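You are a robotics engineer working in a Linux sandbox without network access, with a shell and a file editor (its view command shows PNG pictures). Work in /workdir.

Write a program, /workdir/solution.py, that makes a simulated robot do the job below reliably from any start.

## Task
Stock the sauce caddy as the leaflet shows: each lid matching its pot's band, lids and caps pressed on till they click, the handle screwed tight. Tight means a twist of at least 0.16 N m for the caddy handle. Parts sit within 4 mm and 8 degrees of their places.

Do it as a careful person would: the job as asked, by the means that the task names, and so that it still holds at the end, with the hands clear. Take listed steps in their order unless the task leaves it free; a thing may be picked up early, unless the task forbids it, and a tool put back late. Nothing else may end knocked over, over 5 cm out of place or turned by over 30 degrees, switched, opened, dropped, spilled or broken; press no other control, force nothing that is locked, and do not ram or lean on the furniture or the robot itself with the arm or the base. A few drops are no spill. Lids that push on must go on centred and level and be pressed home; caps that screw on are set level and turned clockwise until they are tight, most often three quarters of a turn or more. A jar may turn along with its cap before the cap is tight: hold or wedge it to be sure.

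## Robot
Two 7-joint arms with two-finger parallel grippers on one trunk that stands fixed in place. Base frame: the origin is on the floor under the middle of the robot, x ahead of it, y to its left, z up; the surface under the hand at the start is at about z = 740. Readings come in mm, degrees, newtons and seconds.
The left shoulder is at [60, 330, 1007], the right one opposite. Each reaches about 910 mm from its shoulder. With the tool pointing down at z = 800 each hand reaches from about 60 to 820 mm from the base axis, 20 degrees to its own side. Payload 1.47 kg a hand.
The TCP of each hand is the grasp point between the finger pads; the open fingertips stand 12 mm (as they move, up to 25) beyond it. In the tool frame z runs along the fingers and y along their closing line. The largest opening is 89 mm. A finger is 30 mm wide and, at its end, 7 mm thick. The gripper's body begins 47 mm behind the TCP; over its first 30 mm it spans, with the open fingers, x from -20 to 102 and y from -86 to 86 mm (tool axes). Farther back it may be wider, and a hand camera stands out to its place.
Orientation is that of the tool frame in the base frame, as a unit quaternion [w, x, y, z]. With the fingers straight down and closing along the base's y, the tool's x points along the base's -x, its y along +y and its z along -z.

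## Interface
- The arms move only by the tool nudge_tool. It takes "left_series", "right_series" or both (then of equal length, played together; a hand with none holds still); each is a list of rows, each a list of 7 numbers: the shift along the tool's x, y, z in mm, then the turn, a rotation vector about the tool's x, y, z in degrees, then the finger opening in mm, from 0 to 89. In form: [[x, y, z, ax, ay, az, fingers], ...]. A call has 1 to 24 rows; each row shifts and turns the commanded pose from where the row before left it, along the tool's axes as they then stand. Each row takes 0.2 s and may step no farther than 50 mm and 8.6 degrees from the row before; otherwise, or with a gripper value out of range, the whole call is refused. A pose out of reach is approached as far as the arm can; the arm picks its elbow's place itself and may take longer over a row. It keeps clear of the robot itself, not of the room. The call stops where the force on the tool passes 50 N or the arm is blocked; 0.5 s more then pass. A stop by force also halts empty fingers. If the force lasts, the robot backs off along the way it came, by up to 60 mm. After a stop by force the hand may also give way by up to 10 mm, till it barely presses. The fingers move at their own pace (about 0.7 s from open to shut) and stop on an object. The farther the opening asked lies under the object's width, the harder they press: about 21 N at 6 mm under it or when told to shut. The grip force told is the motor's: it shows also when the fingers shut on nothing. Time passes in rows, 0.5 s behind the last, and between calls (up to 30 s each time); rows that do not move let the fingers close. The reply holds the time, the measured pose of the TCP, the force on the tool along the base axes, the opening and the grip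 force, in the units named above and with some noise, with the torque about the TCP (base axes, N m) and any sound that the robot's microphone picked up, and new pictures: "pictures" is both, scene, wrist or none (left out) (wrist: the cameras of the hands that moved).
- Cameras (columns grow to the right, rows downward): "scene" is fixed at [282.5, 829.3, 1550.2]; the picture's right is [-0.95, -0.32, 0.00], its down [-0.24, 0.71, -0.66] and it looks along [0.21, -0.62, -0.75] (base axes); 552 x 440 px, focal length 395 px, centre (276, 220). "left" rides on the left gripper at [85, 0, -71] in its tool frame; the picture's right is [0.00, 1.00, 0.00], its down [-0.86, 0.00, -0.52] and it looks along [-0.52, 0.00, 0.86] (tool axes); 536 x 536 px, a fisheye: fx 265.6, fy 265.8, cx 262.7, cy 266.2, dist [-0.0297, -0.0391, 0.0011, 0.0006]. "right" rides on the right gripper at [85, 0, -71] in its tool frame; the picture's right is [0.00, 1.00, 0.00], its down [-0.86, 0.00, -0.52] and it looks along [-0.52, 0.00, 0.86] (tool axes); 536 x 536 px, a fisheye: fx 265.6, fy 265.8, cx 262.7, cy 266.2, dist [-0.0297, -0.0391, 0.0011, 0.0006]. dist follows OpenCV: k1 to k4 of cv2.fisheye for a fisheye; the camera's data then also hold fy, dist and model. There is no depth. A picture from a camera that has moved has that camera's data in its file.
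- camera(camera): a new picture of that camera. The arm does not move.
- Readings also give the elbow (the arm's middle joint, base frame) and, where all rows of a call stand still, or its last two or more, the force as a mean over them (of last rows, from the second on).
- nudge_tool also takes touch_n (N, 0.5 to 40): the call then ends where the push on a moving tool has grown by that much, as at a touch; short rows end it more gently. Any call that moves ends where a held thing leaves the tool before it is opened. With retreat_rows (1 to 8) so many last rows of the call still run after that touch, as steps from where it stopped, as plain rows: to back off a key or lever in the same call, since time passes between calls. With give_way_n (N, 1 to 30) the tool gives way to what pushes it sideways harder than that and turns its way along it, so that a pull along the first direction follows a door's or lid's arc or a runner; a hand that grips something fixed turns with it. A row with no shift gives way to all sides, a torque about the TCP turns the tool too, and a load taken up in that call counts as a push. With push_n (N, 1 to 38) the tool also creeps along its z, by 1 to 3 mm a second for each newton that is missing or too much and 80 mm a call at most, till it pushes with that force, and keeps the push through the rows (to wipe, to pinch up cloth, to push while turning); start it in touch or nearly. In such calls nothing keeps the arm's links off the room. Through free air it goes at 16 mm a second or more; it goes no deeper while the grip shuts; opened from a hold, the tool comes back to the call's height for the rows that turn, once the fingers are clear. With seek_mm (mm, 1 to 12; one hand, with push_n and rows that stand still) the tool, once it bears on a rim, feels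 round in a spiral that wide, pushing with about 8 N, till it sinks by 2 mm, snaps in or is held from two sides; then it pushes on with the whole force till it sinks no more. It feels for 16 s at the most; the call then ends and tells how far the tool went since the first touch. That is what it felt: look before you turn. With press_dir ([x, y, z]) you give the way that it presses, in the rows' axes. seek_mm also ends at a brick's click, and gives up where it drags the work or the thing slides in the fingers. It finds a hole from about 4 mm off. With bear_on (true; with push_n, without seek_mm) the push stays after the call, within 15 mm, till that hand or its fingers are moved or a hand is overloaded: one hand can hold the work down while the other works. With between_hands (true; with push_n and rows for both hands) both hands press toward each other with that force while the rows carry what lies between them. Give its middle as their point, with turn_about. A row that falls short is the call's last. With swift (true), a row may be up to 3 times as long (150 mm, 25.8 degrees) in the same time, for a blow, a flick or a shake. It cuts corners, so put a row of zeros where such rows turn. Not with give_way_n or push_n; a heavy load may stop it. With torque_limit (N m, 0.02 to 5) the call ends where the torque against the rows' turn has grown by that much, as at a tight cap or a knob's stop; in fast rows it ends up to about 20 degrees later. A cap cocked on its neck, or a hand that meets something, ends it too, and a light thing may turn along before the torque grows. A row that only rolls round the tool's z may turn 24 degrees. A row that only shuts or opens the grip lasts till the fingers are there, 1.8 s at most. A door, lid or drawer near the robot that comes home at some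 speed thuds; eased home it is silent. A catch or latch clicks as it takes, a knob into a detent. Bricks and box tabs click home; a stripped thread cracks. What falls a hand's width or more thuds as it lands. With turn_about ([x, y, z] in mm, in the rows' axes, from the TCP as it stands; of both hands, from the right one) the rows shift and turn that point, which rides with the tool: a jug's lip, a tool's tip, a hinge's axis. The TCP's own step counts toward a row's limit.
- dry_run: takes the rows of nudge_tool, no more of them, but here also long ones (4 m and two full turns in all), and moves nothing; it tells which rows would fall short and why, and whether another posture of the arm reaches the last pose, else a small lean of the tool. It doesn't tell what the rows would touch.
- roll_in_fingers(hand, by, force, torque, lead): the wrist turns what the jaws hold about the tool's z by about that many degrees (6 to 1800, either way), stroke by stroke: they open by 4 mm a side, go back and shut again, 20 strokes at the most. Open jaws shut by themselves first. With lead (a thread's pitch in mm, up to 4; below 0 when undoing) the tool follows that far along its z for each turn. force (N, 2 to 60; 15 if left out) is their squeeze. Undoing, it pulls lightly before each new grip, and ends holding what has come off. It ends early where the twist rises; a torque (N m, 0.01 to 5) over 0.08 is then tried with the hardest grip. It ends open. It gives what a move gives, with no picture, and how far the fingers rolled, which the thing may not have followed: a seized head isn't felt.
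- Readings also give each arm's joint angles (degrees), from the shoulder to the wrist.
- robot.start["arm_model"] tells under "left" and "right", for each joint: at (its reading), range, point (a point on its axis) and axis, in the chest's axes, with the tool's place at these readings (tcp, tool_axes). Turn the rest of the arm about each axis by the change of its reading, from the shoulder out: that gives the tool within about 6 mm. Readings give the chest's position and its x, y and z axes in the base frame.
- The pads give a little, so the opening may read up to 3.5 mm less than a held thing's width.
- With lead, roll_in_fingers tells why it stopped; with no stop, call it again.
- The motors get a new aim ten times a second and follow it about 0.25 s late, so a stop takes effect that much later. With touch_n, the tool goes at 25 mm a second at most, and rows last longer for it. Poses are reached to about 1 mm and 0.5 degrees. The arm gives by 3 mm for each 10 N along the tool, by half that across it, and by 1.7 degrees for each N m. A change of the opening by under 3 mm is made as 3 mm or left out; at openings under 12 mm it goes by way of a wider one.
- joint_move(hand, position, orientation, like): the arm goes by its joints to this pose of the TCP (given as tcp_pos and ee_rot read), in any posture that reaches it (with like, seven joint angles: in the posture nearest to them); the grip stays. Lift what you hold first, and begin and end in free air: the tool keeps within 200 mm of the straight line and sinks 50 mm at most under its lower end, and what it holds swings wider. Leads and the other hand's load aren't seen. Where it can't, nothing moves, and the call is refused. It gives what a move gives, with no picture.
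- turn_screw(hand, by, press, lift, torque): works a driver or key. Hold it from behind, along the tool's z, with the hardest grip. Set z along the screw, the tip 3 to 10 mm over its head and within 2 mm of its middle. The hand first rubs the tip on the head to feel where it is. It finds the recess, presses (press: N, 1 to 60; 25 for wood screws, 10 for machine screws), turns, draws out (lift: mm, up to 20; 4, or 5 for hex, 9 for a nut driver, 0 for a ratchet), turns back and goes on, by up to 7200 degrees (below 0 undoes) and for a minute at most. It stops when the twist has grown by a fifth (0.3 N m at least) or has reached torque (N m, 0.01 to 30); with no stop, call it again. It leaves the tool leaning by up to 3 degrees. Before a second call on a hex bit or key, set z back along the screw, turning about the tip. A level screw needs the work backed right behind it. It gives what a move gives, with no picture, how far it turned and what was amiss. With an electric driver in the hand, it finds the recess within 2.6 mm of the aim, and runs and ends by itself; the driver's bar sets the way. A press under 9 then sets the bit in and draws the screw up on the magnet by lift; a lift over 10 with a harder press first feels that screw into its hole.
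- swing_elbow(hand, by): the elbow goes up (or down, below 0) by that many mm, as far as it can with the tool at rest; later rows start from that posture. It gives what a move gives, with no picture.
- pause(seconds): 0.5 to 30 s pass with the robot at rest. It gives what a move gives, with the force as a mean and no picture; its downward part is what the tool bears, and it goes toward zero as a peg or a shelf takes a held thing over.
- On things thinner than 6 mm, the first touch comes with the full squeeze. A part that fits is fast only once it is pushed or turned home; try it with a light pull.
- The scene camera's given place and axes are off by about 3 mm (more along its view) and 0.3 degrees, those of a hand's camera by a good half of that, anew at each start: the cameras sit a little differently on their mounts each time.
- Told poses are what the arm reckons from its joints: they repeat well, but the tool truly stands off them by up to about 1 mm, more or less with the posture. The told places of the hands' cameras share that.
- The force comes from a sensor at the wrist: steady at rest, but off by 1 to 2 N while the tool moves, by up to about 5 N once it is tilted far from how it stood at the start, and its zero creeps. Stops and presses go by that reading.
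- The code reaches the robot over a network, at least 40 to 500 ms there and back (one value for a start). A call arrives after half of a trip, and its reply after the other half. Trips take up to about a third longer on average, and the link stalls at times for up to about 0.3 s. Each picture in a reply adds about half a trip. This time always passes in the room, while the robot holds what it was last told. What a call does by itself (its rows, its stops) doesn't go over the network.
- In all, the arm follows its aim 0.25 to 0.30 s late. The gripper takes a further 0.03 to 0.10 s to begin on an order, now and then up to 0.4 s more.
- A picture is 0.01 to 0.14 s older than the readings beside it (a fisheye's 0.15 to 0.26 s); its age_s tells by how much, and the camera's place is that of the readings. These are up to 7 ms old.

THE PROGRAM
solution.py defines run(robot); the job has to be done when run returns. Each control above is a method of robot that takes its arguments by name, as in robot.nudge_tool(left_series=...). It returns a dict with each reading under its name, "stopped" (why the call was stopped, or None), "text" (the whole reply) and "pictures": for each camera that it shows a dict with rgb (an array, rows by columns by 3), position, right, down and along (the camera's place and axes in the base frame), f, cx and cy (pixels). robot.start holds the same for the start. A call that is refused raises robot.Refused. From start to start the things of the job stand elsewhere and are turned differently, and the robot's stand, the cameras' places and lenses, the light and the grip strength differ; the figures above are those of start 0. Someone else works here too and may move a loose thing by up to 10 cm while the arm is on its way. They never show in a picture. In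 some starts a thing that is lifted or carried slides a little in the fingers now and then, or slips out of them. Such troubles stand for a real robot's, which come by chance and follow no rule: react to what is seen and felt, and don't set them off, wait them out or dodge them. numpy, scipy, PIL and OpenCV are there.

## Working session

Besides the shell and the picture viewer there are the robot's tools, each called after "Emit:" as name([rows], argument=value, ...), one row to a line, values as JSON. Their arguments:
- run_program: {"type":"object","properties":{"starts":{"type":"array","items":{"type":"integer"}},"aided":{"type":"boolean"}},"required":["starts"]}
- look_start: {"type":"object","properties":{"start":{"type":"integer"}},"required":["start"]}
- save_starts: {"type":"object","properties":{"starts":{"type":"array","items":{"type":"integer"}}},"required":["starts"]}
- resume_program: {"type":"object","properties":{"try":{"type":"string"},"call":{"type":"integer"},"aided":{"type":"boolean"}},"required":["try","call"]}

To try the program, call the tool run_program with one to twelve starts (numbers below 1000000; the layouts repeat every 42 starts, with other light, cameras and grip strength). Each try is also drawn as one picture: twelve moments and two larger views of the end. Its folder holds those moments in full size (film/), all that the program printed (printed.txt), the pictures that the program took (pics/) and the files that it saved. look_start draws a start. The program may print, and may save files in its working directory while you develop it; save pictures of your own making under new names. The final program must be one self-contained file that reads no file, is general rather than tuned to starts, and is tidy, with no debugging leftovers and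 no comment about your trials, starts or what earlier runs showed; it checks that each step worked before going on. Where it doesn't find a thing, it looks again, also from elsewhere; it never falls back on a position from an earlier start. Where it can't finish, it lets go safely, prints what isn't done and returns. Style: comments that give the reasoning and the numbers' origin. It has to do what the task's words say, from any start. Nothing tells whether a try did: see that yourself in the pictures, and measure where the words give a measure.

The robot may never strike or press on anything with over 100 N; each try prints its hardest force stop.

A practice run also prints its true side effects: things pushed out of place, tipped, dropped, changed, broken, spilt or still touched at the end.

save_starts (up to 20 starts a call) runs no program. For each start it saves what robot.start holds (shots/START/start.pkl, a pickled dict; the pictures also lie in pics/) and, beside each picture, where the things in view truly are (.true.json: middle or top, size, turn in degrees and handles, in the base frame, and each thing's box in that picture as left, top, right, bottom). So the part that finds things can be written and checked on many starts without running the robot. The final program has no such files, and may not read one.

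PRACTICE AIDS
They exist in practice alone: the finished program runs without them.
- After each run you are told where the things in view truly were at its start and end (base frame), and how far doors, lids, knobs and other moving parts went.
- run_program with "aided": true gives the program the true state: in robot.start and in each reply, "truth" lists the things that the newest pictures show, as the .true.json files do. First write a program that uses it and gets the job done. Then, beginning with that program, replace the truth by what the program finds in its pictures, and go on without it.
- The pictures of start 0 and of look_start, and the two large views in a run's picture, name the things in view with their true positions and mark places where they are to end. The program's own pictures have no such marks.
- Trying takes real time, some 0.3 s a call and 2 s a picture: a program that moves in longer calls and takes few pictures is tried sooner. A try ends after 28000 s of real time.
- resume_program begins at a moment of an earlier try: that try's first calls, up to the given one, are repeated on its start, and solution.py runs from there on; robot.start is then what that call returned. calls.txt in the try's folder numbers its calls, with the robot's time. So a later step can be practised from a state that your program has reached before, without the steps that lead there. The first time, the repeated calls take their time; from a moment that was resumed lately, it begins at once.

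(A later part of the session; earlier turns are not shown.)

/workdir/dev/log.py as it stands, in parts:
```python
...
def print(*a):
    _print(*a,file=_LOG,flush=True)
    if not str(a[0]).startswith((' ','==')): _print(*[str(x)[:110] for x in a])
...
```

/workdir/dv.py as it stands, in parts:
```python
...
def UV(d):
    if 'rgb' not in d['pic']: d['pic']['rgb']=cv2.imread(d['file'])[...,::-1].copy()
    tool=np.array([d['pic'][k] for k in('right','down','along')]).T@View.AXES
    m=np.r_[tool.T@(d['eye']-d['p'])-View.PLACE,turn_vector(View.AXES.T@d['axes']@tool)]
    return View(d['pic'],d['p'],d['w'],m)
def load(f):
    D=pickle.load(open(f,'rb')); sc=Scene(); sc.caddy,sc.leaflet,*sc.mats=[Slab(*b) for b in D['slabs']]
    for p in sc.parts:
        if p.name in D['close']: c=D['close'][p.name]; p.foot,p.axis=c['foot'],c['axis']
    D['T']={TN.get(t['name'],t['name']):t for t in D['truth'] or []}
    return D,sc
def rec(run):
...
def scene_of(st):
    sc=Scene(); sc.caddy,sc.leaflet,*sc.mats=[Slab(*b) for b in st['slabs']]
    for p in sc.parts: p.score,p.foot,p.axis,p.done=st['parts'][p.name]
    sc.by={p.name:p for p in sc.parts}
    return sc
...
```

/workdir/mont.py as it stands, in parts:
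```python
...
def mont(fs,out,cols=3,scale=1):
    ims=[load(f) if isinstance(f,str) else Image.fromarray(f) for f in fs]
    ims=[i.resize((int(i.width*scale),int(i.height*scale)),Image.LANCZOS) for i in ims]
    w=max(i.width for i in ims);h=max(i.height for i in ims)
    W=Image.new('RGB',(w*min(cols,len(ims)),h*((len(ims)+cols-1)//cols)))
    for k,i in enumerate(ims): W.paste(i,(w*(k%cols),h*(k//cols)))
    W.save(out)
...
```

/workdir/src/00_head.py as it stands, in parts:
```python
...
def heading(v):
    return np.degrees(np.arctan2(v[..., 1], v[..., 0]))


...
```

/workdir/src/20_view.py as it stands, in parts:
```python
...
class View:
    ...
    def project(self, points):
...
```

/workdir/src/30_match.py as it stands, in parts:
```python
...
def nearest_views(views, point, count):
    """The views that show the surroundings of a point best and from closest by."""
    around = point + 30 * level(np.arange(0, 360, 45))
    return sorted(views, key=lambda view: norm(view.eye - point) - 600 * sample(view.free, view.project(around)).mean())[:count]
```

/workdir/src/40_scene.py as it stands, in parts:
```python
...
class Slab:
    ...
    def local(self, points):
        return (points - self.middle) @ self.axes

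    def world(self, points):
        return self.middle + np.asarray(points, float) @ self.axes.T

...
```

```bash
cd /workdir && cat src/50* src/60*
```

```text
# ---------------------------------------------------------------- the arms


class Trouble(Exception):
    """A step did not work out; the part is looked at anew before it is tried again."""


class Chain:
    """Kinematics of one arm, for stacks of poses, from the model in robot.start."""

    EASY = np.array([0.0, 10, 0, 115, 0, 55, 0])  # elbow up, fingers down over the table
    SPARE = np.array([10, 6, 10, 3, 10, 6, 12])  # degrees kept from each joint's end

    def __init__(self, model, chest, chest_axes):
        self.at, self.range = np.array(model["at"]), np.array(model["range"])
        self.points = chest + np.array(model["point"]) @ chest_axes
        self.axes = unit(np.array(model["axis"]) @ chest_axes)
        self.tcp = chest + np.array(model["tcp"]) @ chest_axes
        self.tool = Rotation.from_matrix((np.array(model["tool_axes"]) @ chest_axes).T).as_matrix()
        self.shoulder = self.points[0]

    def forward(self, joints):
        """TCP, tool axes, and each joint's point and axis."""
        rot, shift = np.tile(np.eye(3), (len(joints), 1, 1)), np.zeros((len(joints), 3))
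        points, axes = [], []
        for point, axis, change in zip(self.points, self.axes, (joints - self.at).T):
            points.append(rot @ point + shift)
            axes.append(rot @ axis)
            rot = rot @ turn(axis, change)
            shift = points[-1] - rot @ point
        return rot @ self.tcp + shift, rot @ self.tool, np.stack(points, 1), np.stack(axes, 1)

    def solve(self, pos, rot):
        """Joint angles near the easy posture, and how awkward they are (inf: out of reach)."""
        pos, rot = np.reshape(pos, (-1, 3)), np.reshape(rot, (-1, 3, 3))
        easy = np.tile(self.EASY, (len(pos), 1))
        easy[:, 0] = heading(pos - 200 * rot[:, :, 2] - self.shoulder) * self.axes[0, 2]
        low, high = self.range[:, 0] + self.SPARE, self.range[:, 1] - self.SPARE
        joints = easy.copy()
        lever = 250.0  # mm that a radian of the tool's lean counts for: the length of wrist and hand
        for step in range(30):  # the last joint only rolls the tool, so it is set afterwards
            tcp, tool, points, axes = self.forward(joints)
            miss = np.concatenate([pos - tcp, lever * (rot[:, :, 2] - tool[:, :, 2])], 1)
            jac = np.concatenate([np.cross(axes, tcp[:, None] - points),
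                                  lever * np.cross(axes, tool[:, None, :, 2])], 2)[:, :6]
            pull = 3000 * 0.7 ** step * np.array([0.3, 0.1, 3, 0.1, 1, 0.1])
            want = (jac @ miss[..., None])[..., 0] + pull * np.radians(easy - joints)[:, :6]
            change = np.linalg.solve(jac @ jac.transpose(0, 2, 1) + np.diag(pull + 150), want[..., None])[..., 0]
            change *= np.minimum(1, 0.4 / (np.abs(change).max(1, keepdims=True) + 1e-9))
            joints[:, :6] = np.clip(joints[:, :6] + np.degrees(change), low[:6], high[:6])
        _, tool, points, axes = self.forward(joints)
        joints[:, 6] = np.degrees(np.arctan2(np.sum(np.cross(tool[:, :, 0], rot[:, :, 0]) * axes[:, 6], 1),
                                             np.sum(tool[:, :, 0] * rot[:, :, 0], 1)))
        stretch = norm(points[:, 5] - self.shoulder)  # 649 with the elbow straight
        awkward = (joints[:, 2] / 60) ** 2 + (joints[:, 4] / 90) ** 2 + (joints[:, 6] / 170) ** 6
        awkward += (np.maximum(stretch - 615, 0) / 25) ** 2
        reached = (norm(miss) < 1) & (np.abs(joints[:, 6]) < high[6]) & (stretch < 644)
        return joints, np.where(reached, awkward, np.inf)


CRUISE = 862.0  # hand and load travel above this: a cruet on a mat, the tallest loose thing, ends at 845
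OPEN = 89.0
# Behind the fingers, in the tool frame: the palm, the gripper's barrel, the camera on its bracket, the wrist.
BODY = np.concatenate([box_points(*box) for box in (
    ((-21, -56, -80), (21, 56, -46), 15), ((-39, -54, -150), (39, 54, -72), 20),
    ((55, -28, -135), (104, 28, -55), 15), ((-45, -45, -300), (45, 45, -150), 45))])


def hand_points(*openings):
    """Points on the hand, in the tool frame, with the fingers at each of these openings."""
    return np.concatenate([BODY] + [box_points(*box, 8 if i < 2 else 14)
                                    for opening in openings for i, box in enumerate(finger_boxes(opening))])


def placed(points, pos, rot):
    """Points of the tool frame in the base frame, for one tool pose or a stack of them."""
    return pos[..., None, :] + points @ np.swapaxes(rot, -1, -2)


class Arm:
    """One arm: its moves, its readings and its camera."""

    def __init__(self, robot, name, scene):
        self.robot, self.name, self.scene = robot, name, scene
        start = robot.start
        self.chain = Chain(start["arm_model"][name], np.array(start["chest position"]), np.array(start["chest axes"]))
        self.side = np.sign(self.chain.shoulder[1])
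        self.mount = np.zeros(6)
        self.opening = OPEN
        self.load = np.zeros((0, 3))  # points on what the hand holds, in the tool frame
        self.heard = ""
        self.note(start)

    def note(self, reply):
        """Takes this arm's readings from a reply, and returns why the call stopped, if it did."""
        self.reply = reply
        self.pos, quat, self.joints, self.force, self.torque, self.width = (
            np.array(reply[f"{self.name}_{key}"], float)
            for key in ("tcp_pos", "ee_rot", "joint angles", "contact_force", "ft_torque", "width"))
        self.rot = Rotation.from_quat(np.roll(quat, -1)).as_matrix()
        self.heard += str(reply.get("heard") or "")
        return reply["stopped"]

    def play(self, rows, **options):
        series = [[*map(float, row), float(self.opening)] for row in rows]
        return self.note(self.robot.nudge_tool(**{self.name + "_series": series}, **options))

    def rows(self, shift, twist=(0, 0, 0), step=30):
        """Equal rows for a straight shift (base axes) with a turn (rotation vector, tool axes)."""
        count = int(np.clip(np.ceil(max(norm(shift) / step, norm(twist) / 8)), 1, 24))
        turns = self.rot @ turn(unit(twist), norm(twist) * np.arange(count) / count)
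        return [np.append(shift @ rot, twist) / count for rot in turns]

    def shift(self, shift, step=30, **options):
        return self.play(self.rows(shift, step=step), **options)

    def line(self, pos, rot, step=30, **options):
        """Goes straight to a pose through free air."""
        stopped = self.play(self.rows(pos - self.pos, turn_vector(self.rot.T @ rot), step), **options)
        if stopped or norm(self.pos - pos) > 5:
            raise Trouble(stopped or "the hand fell short of a pose")

    def set_fingers(self, opening):
        self.opening = opening
        self.play([np.zeros(6)] * 2)

    def view(self):
        return View(self.reply["pictures"][self.name], self.pos, self.width, self.mount)

    def look(self):
        """Two rows of rest first, since the picture is up to 0.26 s older than the pose."""
        self.play([np.zeros(6)] * 2, pictures="wrist")
        return self.view()

    def points(self):
        return np.concatenate([hand_points(self.opening), self.load])

    def above(self, pos, rot):
        """Where the hand joins the cruising height from a pose: straight above it, or drawn toward
        the shoulder where the reach ends or the leaflet is in the way."""
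        points = self.points()
        top = pos + UP * max(0, CRUISE - placed(points, pos, rot)[:, 2].min())
        options = top + np.outer([0, 10, 20, 35, 60, 100], unit((self.chain.shoulder - pos) * [1, 1, 0]))
        good = np.isfinite(self.chain.solve(options, np.tile(rot, (len(options), 1, 1)))[1])
        return options[np.argmax(good)]

    def rise(self):
        top = self.above(self.pos, self.rot)
        if top[2] > self.pos[2] + 3:
            self.line(top, self.rot)

    def travel(self, pos, rot):
        """Up to the cruising height, across by the joints, and down to a pose."""
        self.rise()
        top = self.above(pos, rot)
        self.cross(top, rot)
        if norm(top - pos) > 1:
            self.line(pos, rot)

    def cross(self, pos, rot, splits=3):
        """A joint move, which keeps the elbow up and the wrist off its stops. Its arc is checked
        first, and split at a higher or nearer point where it would come close to something."""
        joints = self.chain.solve(pos, rot)[0][0]
        path, turns = self.chain.forward(np.linspace(self.joints, joints, 21))[:2]
        points = placed(self.points(), path, turns)
        room = points[..., 2].min(1) - CRUISE + 20
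        if self.scene.leaflet:
            room = np.minimum(room, self.scene.clearance(points)[1])
        if splits and room.min() < min(14, room[0] - 3, room[-1] - 3):
            worst = np.clip(room.argmin(), 5, 15)
            inward = (self.chain.shoulder - path[worst]) * [1, 1, 0]
            via = path[worst] + (UP + unit(inward) * (norm(inward) > 400)) * (25 - room[worst])
            self.cross(via, turns[worst], splits - 1)
            self.cross(pos, rot, splits - 1)
            return
        try:
            stopped = self.note(self.robot.joint_move(
                hand=self.name, position=pos.tolist(), like=joints.tolist(),
                orientation=np.roll(Rotation.from_matrix(rot).as_quat(), 1).tolist()))
        except self.robot.Refused as refusal:
            stopped = str(refusal)
        if stopped:
            raise Trouble(stopped)

    def park(self):
        """Out to its own side, clear of the other arm."""
        pos = np.array([330, 520 * self.side, 1060])
        if norm(self.pos - pos) > 20:
            self.travel(pos, turn(UP, 180) @ DOWN)

    def viewpoint(self, target, distance, side):
        """A tool pose that shows a point from about this distance and direction, if there is one."""
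        yaw, lean, slant, extra = (a.ravel() for a in np.meshgrid(
            np.arange(-180, 180, 20), (0, 15, 30, -15), (36, 20, 5), (0, 40, 90)))
        outward = unit((target - self.chain.shoulder) * [1, 1, 0])
        rot = turn(np.cross(outward, UP), lean) @ turn(UP, heading(side) + yaw) @ DOWN
        sight = (rot @ level(90 + slant)[:, [0, 2, 1], None])[..., 0]
        pos = target - sight * (distance + extra)[:, None] - rot @ View.PLACE
        points = placed(hand_points(OPEN)[::3], pos, rot)
        cost = angle(-sight, side) / 15 + np.abs(lean) / 25 + (36 - slant) / 60 + extra / 40
        cost += 0.3 * self.chain.solve(pos, rot)[1] + 100 * (points[..., 2].min(1) < CRUISE - 12)
        cost += 100 * (self.scene.clearance(points)[1] < 15) + 100 * self.crowded(points)
        return (pos[cost.argmin()], rot[cost.argmin()]) if cost.min() < 100 else None

    def crowded(self, points):
        """Whether a hand comes near the arms' bases, or the camera pole between them."""
        posts = self.chain.shoulder[:2] * np.array([[1, 1], [1, 0], [1, -1]])
        return np.any([norm(points[..., :2] - post).min(-1) < 85 for post in posts], 0)
# ---------------------------------------------------------------- choosing grips

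Pose = namedtuple("Pose", "foot axis")
Grip = namedtuple("Grip", "foot axis width cost")  # a part's pose in the tool frame, and its width between the pads
Hop = namedtuple("Hop", "arm grip take leave target")  # take, leave: the tool's axes; no target: to the part's place

# How far above a part's foot the fingers may end, the best first: on its widest stretch, and clear of the caddy's plate.
GRIP_HEIGHTS = {POT: (21, 28, 6), LID: (2.5,), SHAKER: (26, 38, 5), CRUET: (34, 20, 3, 81), CAP: (3, -6), HANDLE: (110, 55, 0)}


def opening_for(part):
    """6 mm of room for each finger: several times the error of a close look."""
    return 2 * (part.shape.radius + 6)


def grips_for(shape):
    """Grips across the part's axis. At a slant of 0 the fingers point at its top, at 90 at its side."""
    grips = []
    for slant in (0, 12, -12, 24, -24, 36, -36, 55, -55, 72, -72, 90, -90, 108, -108, 125, -125, -140):
        sin, cos = np.abs(level(slant)[1::-1])
        axis = level(slant - 90)[[0, 2, 1]]
        for rank, height in enumerate(GRIP_HEIGHTS[shape]):
            radius = shape.radius_at(height + np.arange(25)).max()
            # The tips, 30 mm wide, reach past the axis, but stay 2.5 mm off a table that the part lies on.
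            depth = 15 if abs(slant) < 30 else min(15, (max(radius, 12) - 2.5 - 15 * cos) / sin)
            foot = UP * (tip_depth(2 * radius) - depth) - axis * (height + depth * cos + 15 * sin)
            if shape.distance(BODY, foot, axis).min() > 4 and shape.distance(hand_points(2 * radius), foot, axis).min() > -0.5:
                grips.append(Grip(foot, axis, 2 * radius, rank / 2 + abs(slant) / 40))
    return grips


def presses_for(shape):
    """Ways to put the shut fingertips on the middle of a part's top: flat, or one edge where the hand has to lean."""
    presses = []
    for slant in (0, 12, -12, 24, -24):
        axis = level(slant - 90)[[0, 2, 1]]
        presses.append(Grip(np.array([-14 * np.sign(slant), 0, tip_depth(0)]) - axis * shape.height, axis, 0, abs(slant) / 6))
    return presses


def way_in(shape, grip, rot):
    """From a grip's pose to where the fingertips are 12 mm clear of the part, as straight up as the pads allow."""
    way = unit(rot[..., 2, :] * [1, 0, 1])
    tips = np.array([[side, 0, tip_depth(grip.width)] for side in (-15, 15)])
    length = (way @ shape.shell(grip.foot, grip.axis).T).max(-1) - (way @ tips.T).min(-1) + 12
    return (rot @ way[..., None])[..., 0] * length[..., None]


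def tool_pose(grip, pose, rot):
    """The tool pose, nearest to given tool axes, in which a grip holds the part in a pose."""
    rot = swing(rot @ grip.axis, pose.axis) @ rot
    return pose.foot - rot @ grip.foot, rot


class Planner:
    """Finds a way for one part from where it is to its place."""

    def __init__(self, scene, arms, part):
        self.scene, self.arms, self.part = scene, arms, part
        self.grips = grips_for(part.shape)

    def options(self, pose, grips):
        """For each arm and grip, the cost of the best side to come from (inf: none will do) and the tool axes for it."""
        sides = level(np.arange(0, 360, 15))[:, :2] @ np.array(across(pose.axis))
        frames = np.stack([sides, np.cross(sides, pose.axis), np.broadcast_to(-pose.axis, sides.shape)], -1)
        rots = np.array([frames @ turn(level(90), 90 + heading(grip.axis[::2])) for grip in grips])
        lean, roll = angle(rots[..., 2], -UP), np.abs(90 - angle(rots[..., 1], UP))
        # Beyond 58 degrees of lean the wrist would come near the table.
        costs = np.where((lean < 58) & (roll < 25), lean / 40 + roll / 10, np.inf)
        ends = np.zeros((*costs.shape, 2, 3))
        for grip, rot, cost, end in zip(grips, rots, costs, ends):
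            good = np.flatnonzero(np.isfinite(cost + grip.cost))
            cost += grip.cost
            if not len(good):
                continue
            pos, out = pose.foot - rot[good] @ grip.foot, way_in(self.part.shape, grip, rot[good])
            points = placed(hand_points(grip.width, opening_for(self.part) if grip.width else 0), pos, rot[good])
            surfaces, things = self.scene.clearance(np.concatenate([points, points[:, ::3] + out[:, None] / 2], 1), self.part)
            clear = (surfaces > 1.2) & (things > 2.5) & ~self.arms[0].crowded(points[:, ::3])
            cost[good] += np.where(clear, np.maximum(10 - things, 0) / 4, np.inf)
            end[good] = np.stack([pos, pos + out], 1)
        costs = np.array([costs] * len(self.arms))
        good = np.isfinite(costs[0])
        for arm, cost in zip(self.arms, costs):
            if good.any():
                cost[good] += 0.5 * arm.chain.solve(ends[good], rots[good].repeat(2, 0))[1].reshape(-1, 2).max(1)
        return costs.min(-1), rots[np.arange(len(grips)), costs.argmin(-1)]

    def stopovers(self, axes, count):
        """Poses with these axes on free spots of the mats, those nearest to the arms first."""
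        shape, poses = self.part.shape, []
        for mat in self.scene.mats:
            spots = mat.world([(x, y, 5) for x in (-115, -55, 5, 65) for y in (-80, 0, 80)])
            spots = spots[np.argsort(norm(spots[:, :2] - [430, 0]))]
            for axis in axes:
                shell = shape.shell(-axis * shape.height / 2, axis)
                middles = spots - UP * shell[:, 2].min()
                points = middles[:, None] + shell
                room = np.minimum(self.scene.clearance(points, self.part)[1], 30) * mat.covers(points, -8).all(1)
                poses += [Pose(middles[i] - axis * shape.height / 2, axis) for i in np.argsort(-room, kind="stable")[:count] if room[i] > 12]
        return poses

    def next_hop(self):
        """The first leg of the cheapest route. Each leg is one arm with one grip that suits both its ends.
        Stopovers are tried upright first; lying ones serve to turn a part that is awkward to get at."""
        part, grips = self.part, self.grips
        # A part goes into its place under a nearly upright hand; the handle is turned about the tool's axis.
        slants = [angle(grip.axis, -UP) for grip in grips]
        last = [grip._replace(cost=grip.cost + (slant / 12 if slant < (1 if part.shape is HANDLE else 40) else np.inf))
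                for grip, slant in zip(grips, slants)]
        poses = [None, Pose(part.foot, part.axis)]
        tables = [self.options(Pose(self.scene.seat(part), UP), last), self.options(poses[1], grips)]
        for axes, count, enough in (([], 0, 6), ([UP], 5, np.inf), (level(np.arange(0, 360, 45)), 2, np.inf)):
            poses += self.stopovers(axes, count)
            tables += [self.options(pose, grips) for pose in poses[len(tables):]]
            costs = np.array([cost for cost, _ in tables])
            legs = (costs[:, None] + costs).min((2, 3))
            rest = np.append(0, np.full(len(poses) - 1, np.inf))  # from each stopover on, with 4 for stopping there
            for _ in range(3):
                rest[2:] = 4 + (legs[2:] + rest).min(1)
            if (legs[1] + rest).min() < enough:
                end = (legs[1] + rest).argmin()
                return self._hop(tables[1], tables[end], poses[end])
        return None

    def hop_away(self, point):
        """A leg that takes the part out of the way of a hand at that point."""
        here = self.options(Pose(self.part.foot, self.part.axis), self.grips)
        poses = self.stopovers([UP], 8) + self.stopovers(level(np.arange(0, 360, 90)), 3)
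        hops = (self._hop(here, self.options(pose, self.grips), pose) for pose in poses if norm(pose.foot - point) > 150)
        return next(filter(None, hops), None) if np.isfinite(here[0]).any() else None

    def _hop(self, here, there, target):
        costs = here[0] + there[0]
        best = np.unravel_index(costs.argmin(), costs.shape)
        return Hop(self.arms[best[0]], self.grips[best[1]], here[1][best], there[1][best], target) if costs[best] < np.inf else None

    def best(self, grips):
        """The arm, grip and tool axes that suit the part best where it is."""
        costs, rots = self.options(Pose(self.part.foot, self.part.axis), grips)
        arm, grip = np.unravel_index(costs.argmin(), costs.shape)
        if np.isinf(costs[arm, grip]):
            raise Trouble("it is out of reach")
        return self.arms[arm], grips[grip], rots[arm, grip]
```

```bash
cd /workdir && cat src/70* src/80*
```

```text
# ---------------------------------------------------------------- looking around


class Lookout:
    """Moves the hand cameras about and keeps the scene up to date."""

    def __init__(self, robot):
        self.scene = Scene()
        self.arms = [Arm(robot, name, self.scene) for name in ("left", "right")]

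    def use(self, arm):
        """Gives one arm the table."""
        for other in self.arms:
            if other is not arm:
                other.park()
        return arm

    def nearest_arm(self, point):
        return min(self.arms, key=lambda arm: norm(arm.chain.shoulder - point))

    def views_of(self, arm, target, distance, bearings, slope=0.7):
        """Pictures of a point from these sides, 35 degrees off the vertical unless the slope says
        otherwise. A bearing of 0 is the side away from the shoulder."""
        views = []
        for bearing in bearings:
            pose = arm.viewpoint(target, distance, UP + slope * level(heading(target - arm.chain.shoulder) + bearing))
            if pose:
                self.use(arm).travel(*pose)
                views.append(arm.look())
        return views

    def first_look(self):
        """Finds caddy and leaflet from above the leaflet's top, where the hands can meet nothing."""
        scene, views = self.scene, [arm.view() for arm in self.arms]
        for arm in self.arms:
            arm.line(np.append(arm.pos[:2], max(arm.pos[2], 1060)), arm.rot)
        for x, y in ((520, 220), (400, 150), (620, 330)):
            for arm in sorted(self.arms, key=lambda arm: arm.pos[1] * arm.side):
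                arm.cross(np.array([x, y * arm.side, 1070.0]), turn(UP, 75 * arm.side) @ DOWN)
                views.append(arm.look())
            agreement, scene.caddy, _ = scene.search_caddy(views)
            scene.leaflet = find_board(views, leaflet_at, (*scene.caddy.middle[:2] + [220, 0], 0), PAPER)
            if agreement > 0.5 and scene.leaflet:
                return views
        raise Trouble("the caddy and its leaflet were not found")

    def calibrate(self, arm):
        """The caddy's holes, seen from four sides and two distances, tell how the camera sits on its mount."""
        target = self.scene.caddy.middle
        way = target - arm.chain.shoulder
        target = target - unit(way * [1, 1, 0]) * np.clip(norm(way[:2]) - 590, 0, 110)
        views = self.views_of(arm, target, 300, (-135, 45)) + self.views_of(arm, target, 225, (135, -45))
        agreement, caddy, mount = self.scene.fit_caddy(views, self.scene.caddy, arm.mount)
        if agreement > 0.5:
            arm.mount, self.scene.caddy = mount, caddy
        return views

    def sweep(self, arm, offset=0):
        """Pictures from straight above that cover this arm's mat and a hand's length around it."""
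        spots = [(x, 200) for x in (-150, -30, 90, 200)] + [(x, 390) for x in (200, 90, -30, -150)]
        return [view for x, y in spots for view in self.views_of(
            arm, self.scene.caddy.middle + [x, (y + offset) * arm.side, 0], 235, [0], slope=0)]

    def survey(self):
        """Finds everything, and makes sure of the parts that were hard to tell, since the hands have to keep clear of all."""
        scene = self.scene
        self.first_look()
        views = [view for arm in self.arms[::-1] for view in self.calibrate(arm) + self.sweep(arm)]
        x, y, _ = scene.caddy.middle
        scene.leaflet = find_board(views, leaflet_at, (x + 220, y, 0), PAPER) or scene.leaflet
        for arm in self.arms:
            guess = (x - 20, y + 310 * arm.side, 0)
            mat = find_board(views, mat_at, guess, TEAL) or find_board(self.sweep(arm, 60), mat_at, guess, TEAL)
            if not mat:
                raise Trouble("a mat was not found")
            scene.mats.append(mat)
        scene.identify(scene.parts, views, scene.caddy.middle, 700, 0.6 * SEEN)
        for part in scene.parts:
            if part.score < SURE:
                self.locate(part)

    def search_table(self, offset):
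        """Identifies all loose parts anew."""
        scene, views = self.scene, []
        for arm in self.arms:
            views += self.views_of(arm, scene.caddy.middle, 260, (-120, 120), slope=0.4) + self.sweep(arm, offset)
        return scene.identify(scene.loose(), views, scene.caddy.middle, 800, 0.6 * SEEN)

    def locate(self, part):
        """Looks at a part from three sides, which also shows its neighbours. Where it is not, it is
        sought around there and then all over the table. Tells whether it was found."""
        scene = self.scene
        for attempt in range(7):
            if part.foot is None and part in self.search_table(30 * (attempt % 4)):
                continue
            spot = part.middle
            views = self.views_of(self.nearest_arm(spot), spot, 220, np.array([-120, 0, 120]) + 25 * attempt)
            lost = [other for other in scene.others() if not other.done and norm(other.middle - spot) < 110
                    and not (views and scene.refit(other, views, other is part))]
            missing = scene.identify(lost, views, spot, 220, 0.8 * SURE) if views else lost
            if part not in lost:
                return True
            if part in missing or attempt % 3 == 2:
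                part.foot, part.ruled_out = None, part.ruled_out[-2:] + [spot]
        return False
# ---------------------------------------------------------------- doing the job

TIGHT = 0.24  # N m: half as much again as the task asks for


class Stocker(Lookout):
    """Takes the parts to their places."""

    def __init__(self, robot):
        super().__init__(robot)
        self.arm = self.arms[0]  # the arm that last took a part
        self.grip = None  # how that part sits in the fingers, while it does
        self.source = None  # its pose before, and the tool axes that it was taken with

    def held(self):
        return Pose(self.arm.pos + self.arm.rot @ self.grip.foot, self.arm.rot @ self.grip.axis)

    def hold(self, part):
        """Notes how a part sits in the hand, and takes it off the table."""
        arm = self.arm
        self.grip = Grip((part.foot - arm.pos) @ arm.rot, part.axis @ arm.rot, arm.width, 0)
        arm.load, part.foot = part.shape.shell(*self.grip[:2]), None

    def glance(self, part):
        """One picture from where the hand is. Tells whether the part is where it is thought to be, and refines that."""
        seen = Matcher(part, [self.arm.look()], self.scene.others(part)).polish(part.foot, part.axis, shift=(2, 2, 0.1), lean=0.1)
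        if seen.score < max(0.6 * SEEN, 0.4 * part.score) or norm(seen.foot - part.foot) > 4:
            return False
        part.foot = seen.foot
        return True

    def pick(self, part, arm, grip, rot):
        """Closes the fingers on a part."""
        pos, rot = tool_pose(grip, part, rot)
        self.arm, arm.opening = self.use(arm), opening_for(part)
        arm.travel(pos + way_in(part.shape, grip, rot), rot)
        if not self.glance(part):
            raise Trouble("it was moved")
        pos, rot = tool_pose(grip, part, rot)
        arm.shift(pos - arm.pos, step=5, touch_n=5)
        if norm(pos - arm.pos) > 4:
            raise Trouble("the fingers met something")
        arm.set_fingers(grip.width - 8)
        if abs(arm.width - grip.width) > 3.5:
            raise Trouble("the fingers did not close on it")
        self.source, closing = (Pose(part.foot, part.axis), rot), arm.rot[:, 1]
        # The pads have centred it between them.
        part.foot = part.foot - (part.foot - arm.pos) @ closing * closing
        part.axis, part.ruled_out = unit(part.axis - part.axis @ closing * closing), []
        self.hold(part)

    def check_grip(self, part):
        """Measures where the part is in the fingers. Returns the view, with the part masked out."""
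        view = self.arm.look()
        if self.arm.width < self.grip.width - 5:
            raise Trouble("it slipped out of the fingers")
        part.foot, part.axis = self.held()
        matcher = Matcher(part, [view])
        kept = matcher.polish(part.foot, part.axis, shift=(0.5, 0.5, 0.5), lean=1)
        slid = matcher.polish(*matcher.climb(part.middle[None], part.axis[None], lean=8, rounds=20)[0][1:], shift=(3, 3, 3))
        _, part.foot, part.axis = slid if slid.score > kept.score + 0.07 else kept
        view.free = view.free_of([part])
        self.hold(part)
        return view

    def release(self, part):
        arm, (part.foot, part.axis) = self.arm, self.held()
        arm.set_fingers(opening_for(part))
        out, self.grip, arm.load = way_in(part.shape, self.grip, arm.rot), None, arm.load[:0]
        arm.shift(out, step=15)

    def set_down(self, part, target, rot):
        """Leaves the part in a pose on a free surface."""
        self.arm.travel(*tool_pose(self.grip, Pose(target.foot + 35 * UP, target.axis), rot))
        self.check_grip(part)
        self.arm.line(*tool_pose(self.grip, Pose(target.foot + 14 * UP, target.axis), rot))
        self.arm.shift(-24 * UP, step=1.5, touch_n=3)
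        self.release(part)

    def aim(self, part, views):
        """The place for a part's foot, measured by the camera that is about to put it there."""
        scene, base = self.scene, part.base
        agreement, caddy, _ = scene.fit_caddy(views, scene.caddy, focus=part)
        if agreement > 0.4:
            scene.move_caddy(caddy)
        if base:
            base.foot = Matcher(base, views, scene.others(base)).polish(base.foot, UP, shift=(1, 1, 0.01), lean=0.01).foot
        return scene.seat(part)

    def put_in(self, part, rot):
        """Lowers the part onto its seat, and feels whether it gets there."""
        arm, seat, views, place = self.arm, SEATS[part.shape], [], self.scene.seat(part)

        def over(height):
            return tool_pose(self.grip, Pose(np.append(place[:2], height), UP), rot)

        def short():
            return self.held().foot[2] - seat.rest

        # From higher up the part does not yet hide its seat; from lower down the picture is more exact.
        for go, height in ((arm.travel, max(CRUISE, seat.rim + 45)), (arm.line, seat.rim + 16)):
            go(*over(height))
            views.append(self.check_grip(part))
            place = self.aim(part, views)
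        arm.line(*over(seat.rim + 6))
        arm.heard, slack = "", 0.4 * (seat.rim - seat.rest)
        arm.shift(-(short() + 8) * UP, step=1.5, touch_n=5)
        if short() > slack:  # it rubs in its hole, or has met the rim
            arm.shift(-(short() + 8) * UP, step=1.5, touch_n=9)
        if short() > slack:
            arm.play([np.zeros(6)] * 2, push_n=6, seek_mm=3, press_dir=(-UP @ arm.rot).tolist())
        if short() > 1.4 * slack:
            raise Trouble("it did not go onto its seat")

    def press(self, part):
        """Presses a lid or cap until it clicks: with the shut fingertips, since a grip would slide off its rim."""
        arm, grip, rot = Planner(self.scene, self.arms, part).best(presses_for(part.shape))
        pos, rot = tool_pose(grip, Pose(part.foot, UP), rot)
        self.use(arm).set_fingers(0)
        arm.travel(pos + 8 * UP, rot)
        arm.shift(-20 * UP, step=1.5, touch_n=3)
        start, rest, arm.heard = arm.pos, arm.force, ""
        for _ in range(16):
            force = arm.force - rest
            if "snap" in arm.heard or force[2] > 41:  # such fits take up to 35 N; a call stops at 50
                break
            # A pushing arm also yields sideways: steer against that drift, and with the side force (0.15 mm a newton).
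            arm.shift((start - arm.pos + 0.15 * force) * [1, 1, 0] - 3 * UP)
        arm.shift(35 * UP)
        if "snap" not in arm.heard:
            raise Trouble("it did not click")

    def screw(self, part):
        """Turns the handle down its stud, which takes about three turns of 1.25 mm."""
        if not self.grip:
            planner = Planner(self.scene, self.arms, part)
            self.pick(part, *planner.best(planner.grips[:1]))
        arm, stopped = self.arm, None
        for _ in range(4):
            stopped = stopped or arm.note(arm.robot.roll_in_fingers(hand=arm.name, by=1440, force=20, torque=TIGHT, lead=1.25))
        self.release(part)
        if "torque asked for" not in (stopped or "") or not self.glance(part) or not self.scene.in_place(part):
            raise Trouble("it did not get tight")

    def make_room(self, part):
        """Moves the nearest loose neighbour aside."""
        for other in sorted(self.scene.others(part), key=lambda other: norm(other.middle - part.middle)):
            if not other.done and norm(other.middle - part.middle) < 140 and self.locate(other):
                if hop := Planner(self.scene, self.arms, other).hop_away(part.middle):
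                    return other, hop
        raise Trouble("no grip is both in reach and clear")

    def bring(self, part):
        """Takes a part to its seat, leg by leg; each is planned from a new look."""
        for _ in range(7):
            if not self.locate(part):
                raise Trouble("it was not found")
            if self.scene.in_place(part) and not part.base:
                return
            hop = Planner(self.scene, self.arms, part).next_hop()
            self.part, hop = (part, hop) if hop else self.make_room(part)
            self.pick(self.part, hop.arm, hop.grip, hop.take)
            if hop.target:
                self.set_down(self.part, hop.target, hop.leave)
                continue
            self.put_in(part, hop.leave)
            if part.shape is HANDLE:
                return
            self.release(part)
            part.foot, part.axis = self.scene.seat(part), UP
            if self.glance(part):
                return
        raise Trouble("it would not stay where it was put")

    def stock(self, part):
        self.part = part
        self.bring(part)
        if part.shape is HANDLE:
            self.screw(part)
        elif part.base and "snap" not in self.arm.heard:
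            self.press(part)
        part.done = True

    def recover(self):
        """Gets the hands empty and clear. A part still held goes back; one that fell is first sought below the hand."""
        arm, part = self.arm, self.part
        try:
            if self.grip and arm.width > self.grip.width - 5:
                self.set_down(part, *self.source)
        except Trouble as trouble:
            print(f"{part.name}: {trouble}")
        if self.grip:
            below = self.held().foot
            part.foot, part.axis = np.append(below[:2], self.scene.ground(below[None])), UP
            self.grip, arm.load = None, arm.load[:0]
        arm.set_fingers(max(arm.opening, opening_for(part)))
        for arm in self.arms:
            arm.shift(arm.above(arm.pos, arm.rot) - arm.pos)


def run(robot):
    stocker = Stocker(robot)
    try:
        stocker.survey()
        for part in stocker.scene.parts:
            for _ in range(5):
                try:
                    if not part.done and (not part.base or part.base.done):
                        stocker.stock(part)
                except Trouble as trouble:
                    print(f"{part.name}: {trouble}")
                    stocker.recover()
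    except Trouble as trouble:
        print(trouble)
    for arm in stocker.arms:
        arm.shift(max(1020 - arm.pos[2], 0) * UP)
    left = [part.name for part in stocker.scene.loose()]
    print("Not done: " + ", ".join(left) if left else "The caddy is stocked.")
```

```bash
cd /workdir && grep -n "vinegar cap" runs/021_start50/log.txt | cut -c1-900 | head -30; ls runs/021_start50 | head -20
```

```text
5:   identify[0] carrot pot 0.54 [384 490 772] 0; celery pot 0.56 [468 600 773] 4; onion pot 0.41 [ 355 -306  765] 93; garlic pot 0.52 [466 -25 772] 0; tomato pot 0.48 [479 397 772] 0; walnut pot 0.45 [ 335 -177  773] 1; carrot lid 0.59 [552 619 753] 16; celery lid 0.63 [345 387 753] 16; onion lid 0.70 [ 449 -137  757] 4; garlic lid 0.67 [359  -7 757] 28; tomato lid 0.64 [363 587 756] 1; walnut lid 0.57 [ 447 -217  755] 0; salt shaker 0.55 [542 530 783] 1; pepper shaker 0.58 [ 512 -213  783] 2; oil cruet 0.52 [717 677 760] 89; vinegar cruet 0.37 [ 722 -212  759] 90; oil cap 0.60 [549 475 759] 1; vinegar cap 0.47 [ 879 -426  755] 46; handle 0.40 [669 -50 760] 84 
471:== vinegar cap call 726 t 1353 cpu 172
473:vinegar cap: stopped (right hand): the force on the tool passed its limit at 60 N (the readings are from after the stop); the commanded pose is now the measured one
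474:== vinegar cap call 735 t 1363 cpu 172
476:vinegar cap: stopped (right hand): the force on the tool passed its limit at 58 N (the readings are from after the stop); the commanded pose is now the measured one
477:== vinegar cap call 743 t 1371 cpu 172
479:vinegar cap: stopped (right hand): the force on the tool passed its limit at 67 N (the readings are from after the stop); the commanded pose is now the measured one
480:== vinegar cap call 751 t 1378 cpu 173
482:vinegar cap: stopped (right hand): the force on the tool passed its limit at 58 N (the readings are from after the stop); the commanded pose is now the measured one
483:== vinegar cap call 759 t 1385 cpu 173
485:vinegar cap: stopped (right hand): the force on the tool passed its limit at 74 N (the readings are from after the stop); the commanded pose is now the measured one
calls.txt
film
film.png
log.txt
pics
printed.txt
rec.pkl
solution.py
```

View /workdir/start0/pics/000_scene.png

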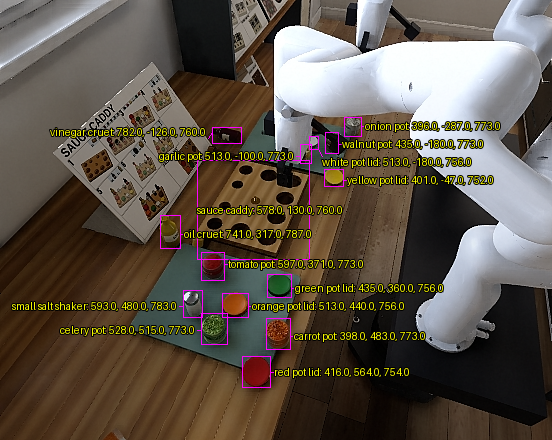

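```bash
cd /workdir && cat mont.py && cat > t20.py <<'E'
from dv import *
R,P=rec('021_start50')
r=R[0]; print(r[0],len(r[2]))
vs=[UV(P[i]) for i in r[2]]
sc=scene_of(r[3]); print([ (m.middle,heading(m.axes[:,0])) for m in sc.mats], sc.caddy.middle, sc.leaflet.middle)
for i,v in enumerate(vs): print(i,v.eye.round())
ims=[(255*(v.picture['rgb']/255)**.7).astype(np.uint8) for v in nearest_views(vs,np.array([879,-426,755]),3)]
for im,v in zip(ims,nearest_views(vs,np.array([879,-426,755]),3)): cv2.circle(im,tuple(v.project(np.array([879,-426,755.])).astype(int)),14,(255,255,0),1)
cv2.imwrite('v/a.png',np.hstack(ims)[...,::-1])
ims=[cv2.imread(f'shots/{n}/pics/'+[f for f in os.listdir(f'shots/{n}/pics') if f.endswith('scene.png')][0]) for n in (8,1,2,5,11,22)]
cv2.imwrite('v/b.png',np.vstack([np.hstack(ims[:3]),np.hstack(ims[3:])]))
E
python3 t20.py
```

```text
import sys,pickle
from PIL import Image
def load(f):
    if f.endswith('.pkl'): return Image.fromarray(pickle.load(open(f,'rb'))['pic']['rgb'])
    return Image.open(f).convert('RGB')
def mont(fs,out,cols=3,scale=1):
    ims=[load(f) if isinstance(f,str) else Image.fromarray(f) for f in fs]
    ims=[i.resize((int(i.width*scale),int(i.height*scale)),Image.LANCZOS) for i in ims]
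    w=max(i.width for i in ims);h=max(i.height for i in ims)
    W=Image.new('RGB',(w*min(cols,len(ims)),h*((len(ims)+cols-1)//cols)))
    for k,i in enumerate(ims): W.paste(i,(w*(k%cols),h*(k//cols)))
    W.save(out)
if __name__=='__main__':
    mont(sys.argv[4:],sys.argv[1],int(sys.argv[2]),float(sys.argv[3]))
identify 24
[(array([503.4 , 490.63, 745.  ]), np.float64(0.16756590741162067)), (array([ 489.24, -139.19,  745.  ]), np.float64(-0.961035453309138))] [536.73 194.37 752.  ] [836.49 189.58 877.86]
0 [471. -64. 997.]
1 [452. 289. 996.]
2 [329. 106. 936.]
3 [593. 120. 936.]
4 [402.   9. 987.]
5 [521.   9. 988.]
6 [646.   3. 988.]
7 [755.   3. 988.]
8 [ 755. -188.  987.]
9 [ 645. -187.  987.]
10 [ 525. -187.  987.]
11 [ 405. -187.  988.]
12 [383. 109. 996.]
13 [689. 282. 995.]
14 [471. 310. 935.]
15 [602.  81. 935.]
16 [405. 403. 987.]
17 [527. 396. 987.]
18 [646. 396. 987.]
19 [756. 395. 987.]
20 [755. 593. 987.]
21 [645. 592. 987.]
22 [525. 592. 988.]
23 [401. 598. 987.]
```

View /workdir/v/a.png

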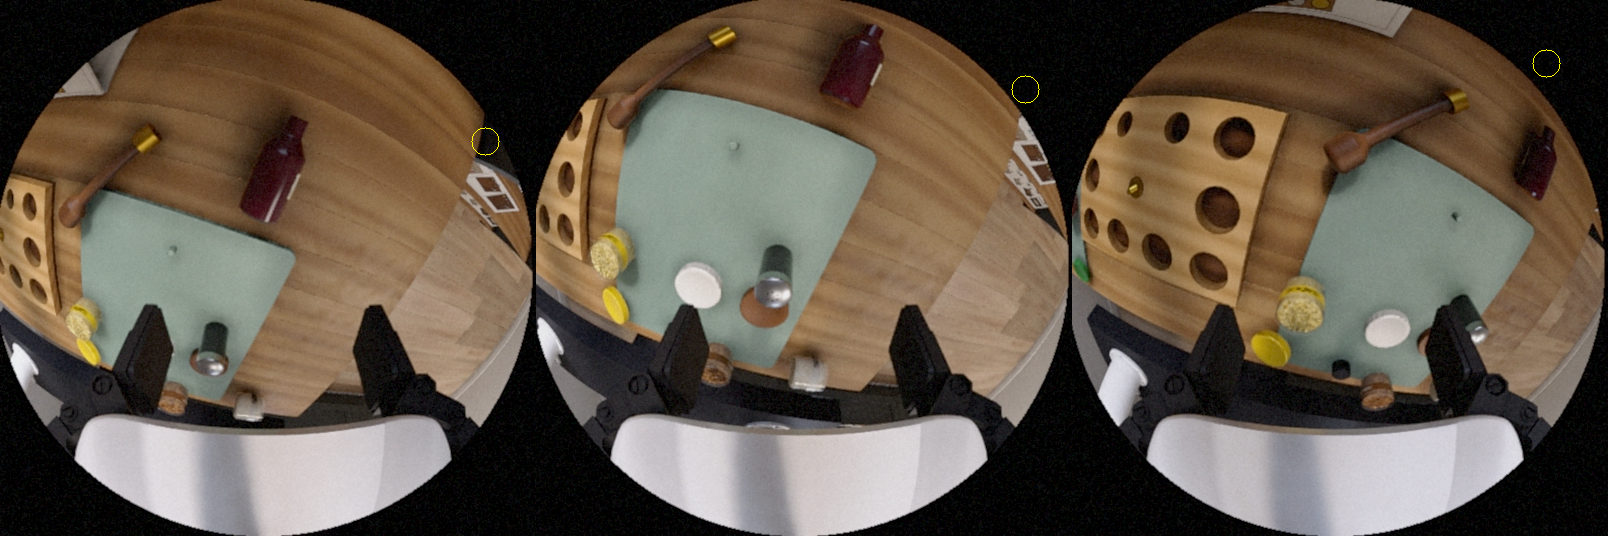

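View /workdir/v/b.png

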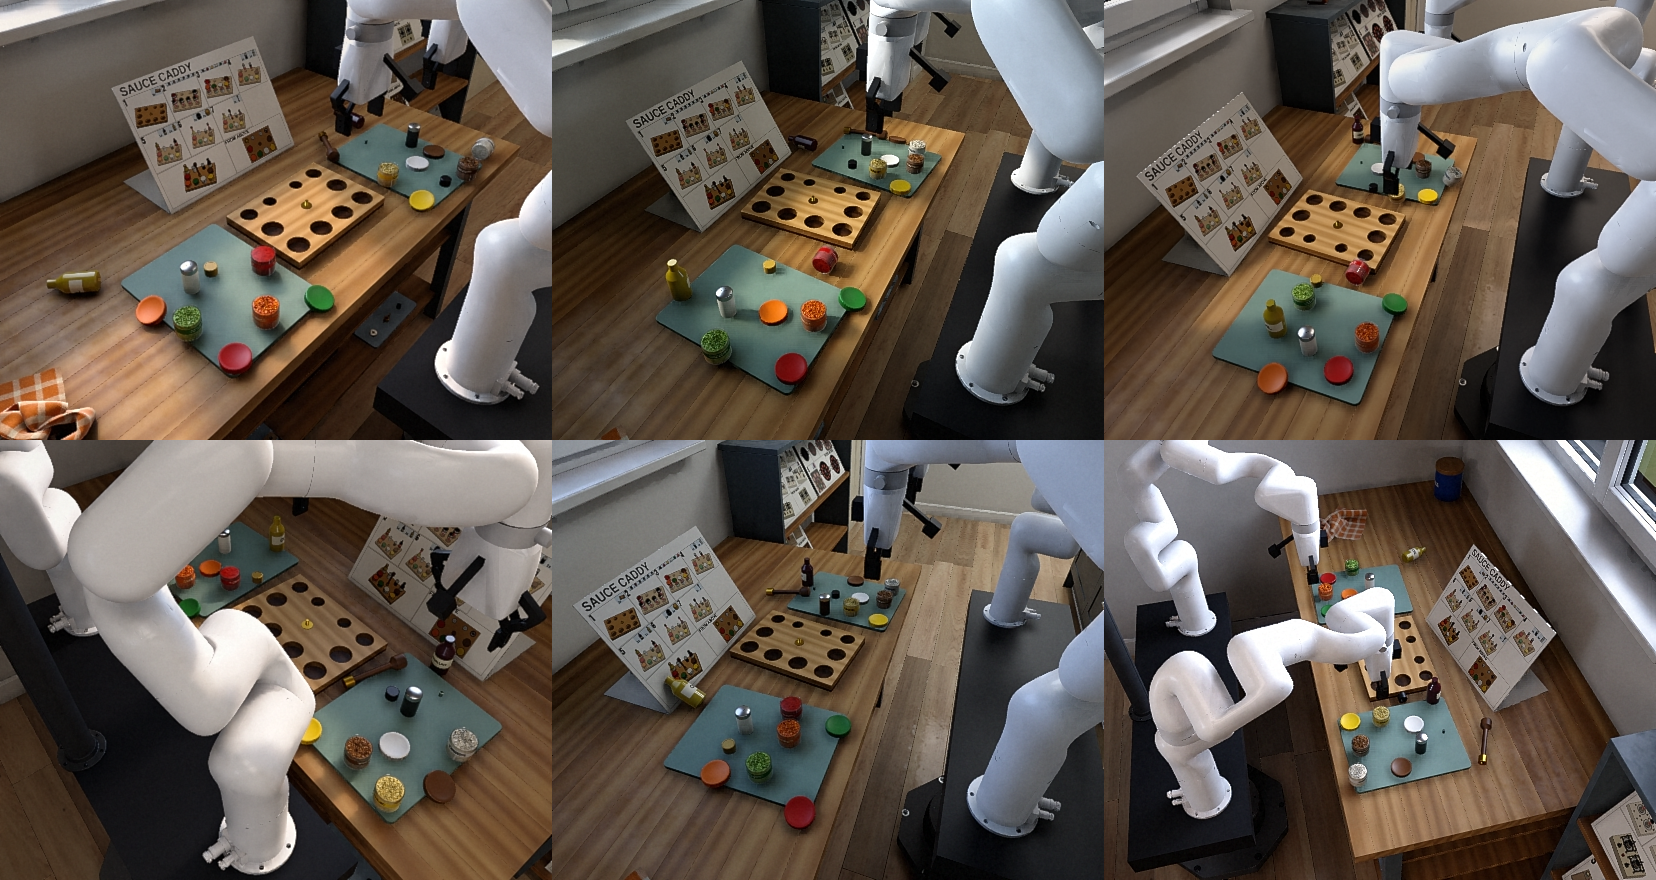

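```bash
cd /workdir && cat t13.py | head -30; cat > t20.py <<'E'
from dv import *
ims=[]
for n in (1,2,11,22,8,0):
    st=pickle.load(open(f'shots/{n}/start.pkl','rb')); c=st['pictures']['scene']
    D=pickle.load(open(f'lay/{n}.pkl','rb')); sc=scene_of(D if 'slabs' in D else D[0])
    im=cv2.resize((255*(c['rgb']/255)**.6).astype(np.uint8),None,fx=1.2,fy=1.2)
    def pr(p):
        q=(p-c['position'])@np.array([c[k] for k in('right','down','along')]).T
        return (1.2*(np.array([c['cx'],c['cy']])+c['f']*q[...,:2]/q[...,2:])).astype(np.int32)
    m=sc.mats[1]; print(n,m.middle,heading(m.axes[:,0]),sc.mats[0].middle,heading(sc.mats[0].axes[:,0]),heading(sc.mats[0].middle-m.middle)-90,m.local(sc.caddy.middle))
    for x in (200,300,400,500,600): cv2.polylines(im,[pr(m.world([(x,-310,0),(x,-310,300)]))],False,(255,255,0))
    for z in (0,100,200,300): cv2.polylines(im,[pr(m.world([(200,-310,z),(600,-310,z)]))],False,(255,255,0))
    cv2.polylines(im,[pr(m.world([(-190,900,-5),(-190,-285,-5),(560,-285,-5),(560,900,-5)]))],False,(0,255,255))
    ims.append(im)
mont(ims,'v/a.png',3)
E
python3 t20.py
```

```text
# identify on old survey pictures -> lay/N.pkl (scene state) ; prints disagreement with truth
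from dv import *
os.makedirs('lay',exist_ok=True)
for s in map(int,sys.argv[1:]):
    D=pickle.load(open(f'sv/{s}.pkl','rb')); vs=[SV(p) for p in D['pics']]; T={TN.get(t['name'],t['name']):t for t in D['truth']}
    sc=Scene(); t=T['sauce caddy']; sc.caddy=caddy_at(*t['centre'][:2],t['yaw']); x,y,_=sc.caddy.middle
    sc.leaflet=find_board(vs,leaflet_at,(x+220,y,0),PAPER); sc.mats=[find_board(vs,mat_at,(x-20,y+310*k,0),TEAL) for k in(1,-1)]
    sc.identify(sc.parts,vs,(x-260,y-600),(x+380,y+640))
    pickle.dump(dict(slabs=[(b.middle,b.axes,b.half) for b in [sc.caddy,sc.leaflet]+sc.mats],truth=D['truth'],close={p.name:dict(foot=p.foot,axis=p.axis) for p in sc.parts}),open(f'lay/{s}.pkl','wb'))
    print(s,[(p.name,None) if p.foot is None else (p.name,int(norm(p.middle-T[p.name]['centre'])),int(angle(p.axis,UP)),T[p.name]['tilt']) for p in sc.parts if p.foot is None or p.name in T and (norm(p.middle-T[p.name]['centre'])>8 or abs(angle(p.axis,UP)-T[p.name]['tilt'])>15)],flush=True)Traceback (most recent call last):
  File "/workdir/t20.py", line 5, in <module>
    D=pickle.load(open(f'lay/{n}.pkl','rb')); sc=scene_of(D if 'slabs' in D else D[0])
                                                 ~~~~~~~~^^^^^^^^^^^^^^^^^^^^^^^^^^^^^
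  File "/workdir/dv.py", line 44, in scene_of
    for p in sc.parts: p.score,p.foot,p.axis,p.done=st['parts'][p.name]
                                                    ~~^^^^^^^^^
KeyError: 'parts'
```

View /workdir/v/a.png

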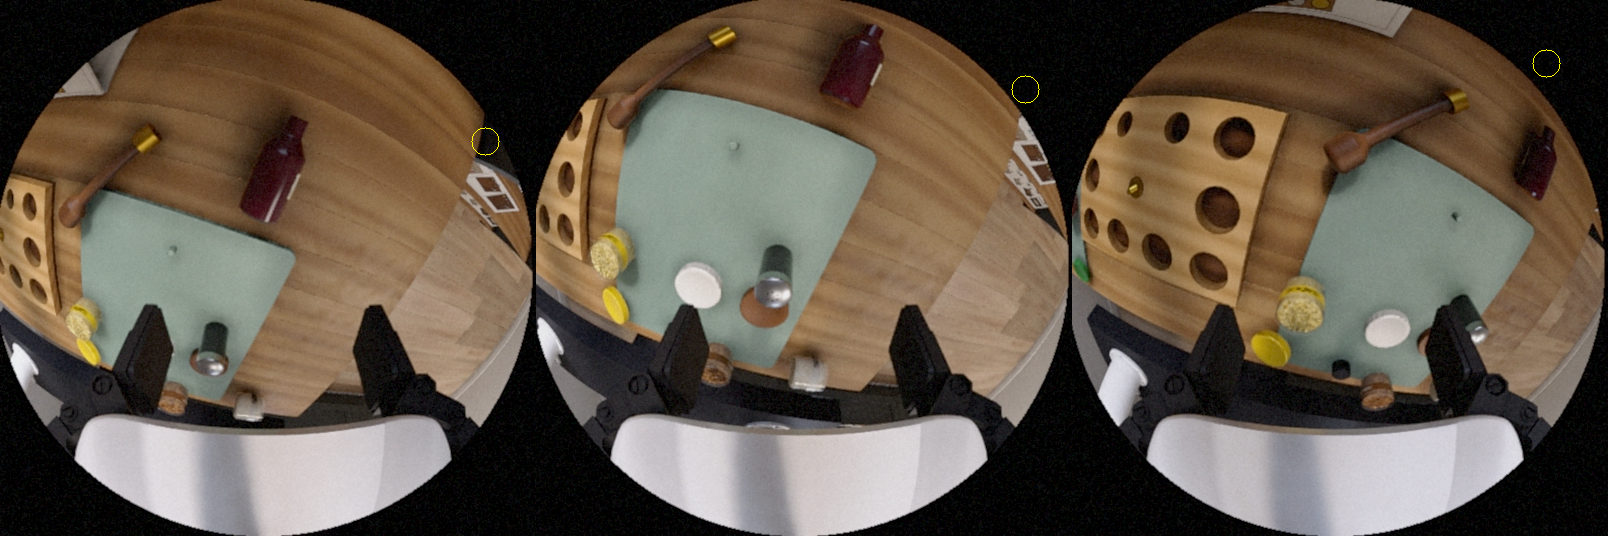

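```bash
cd /workdir && sed -i "s/D=pickle.load(open(f'lay\/{n}.pkl','rb')); sc=.*/D,sc=load(f'lay\/{n}.pkl')/" t20.py && python3 t20.py
```

```text
1 [ 497.98 -231.62  745.  ] -5.060206328823579 [508.14 395.71 745.  ] -3.2612711417775277 -0.9284086485740914 [ 40.22 294.31   6.  ]
2 [ 552.45 -227.23  745.  ] 0.40569078871804404 [552.7  391.31 745.  ] -0.47920481931515957 -0.02316870453491049 [ 66.74 309.77   6.  ]
11 [ 537.13 -262.51  745.  ] -4.822818534970395 [553.76 337.07 745.  ] 0.1649139693440235 -1.5883179718713905 [ 29.59 290.03   6.  ]
22 [ 593.99 -286.55  745.  ] 0.86718331487408 [612.14 338.63 745.  ] -2.2591897280440065 -1.6626313546560993 [ 56.72 310.73   6.  ]
8 [ 490.59 -138.22  745.  ] -0.629223072819877 [504.48 490.12 745.  ] -0.02570082887677822 -1.2667161553756898 [ 40.76 332.69   6.  ]
0 [ 551.94 -183.44  745.  ] -0.05327831535830297 [554.15 439.71 745.  ] -0.06132545691734421 -0.20292293402263795 [ 25.77 313.46   6.  ]
```

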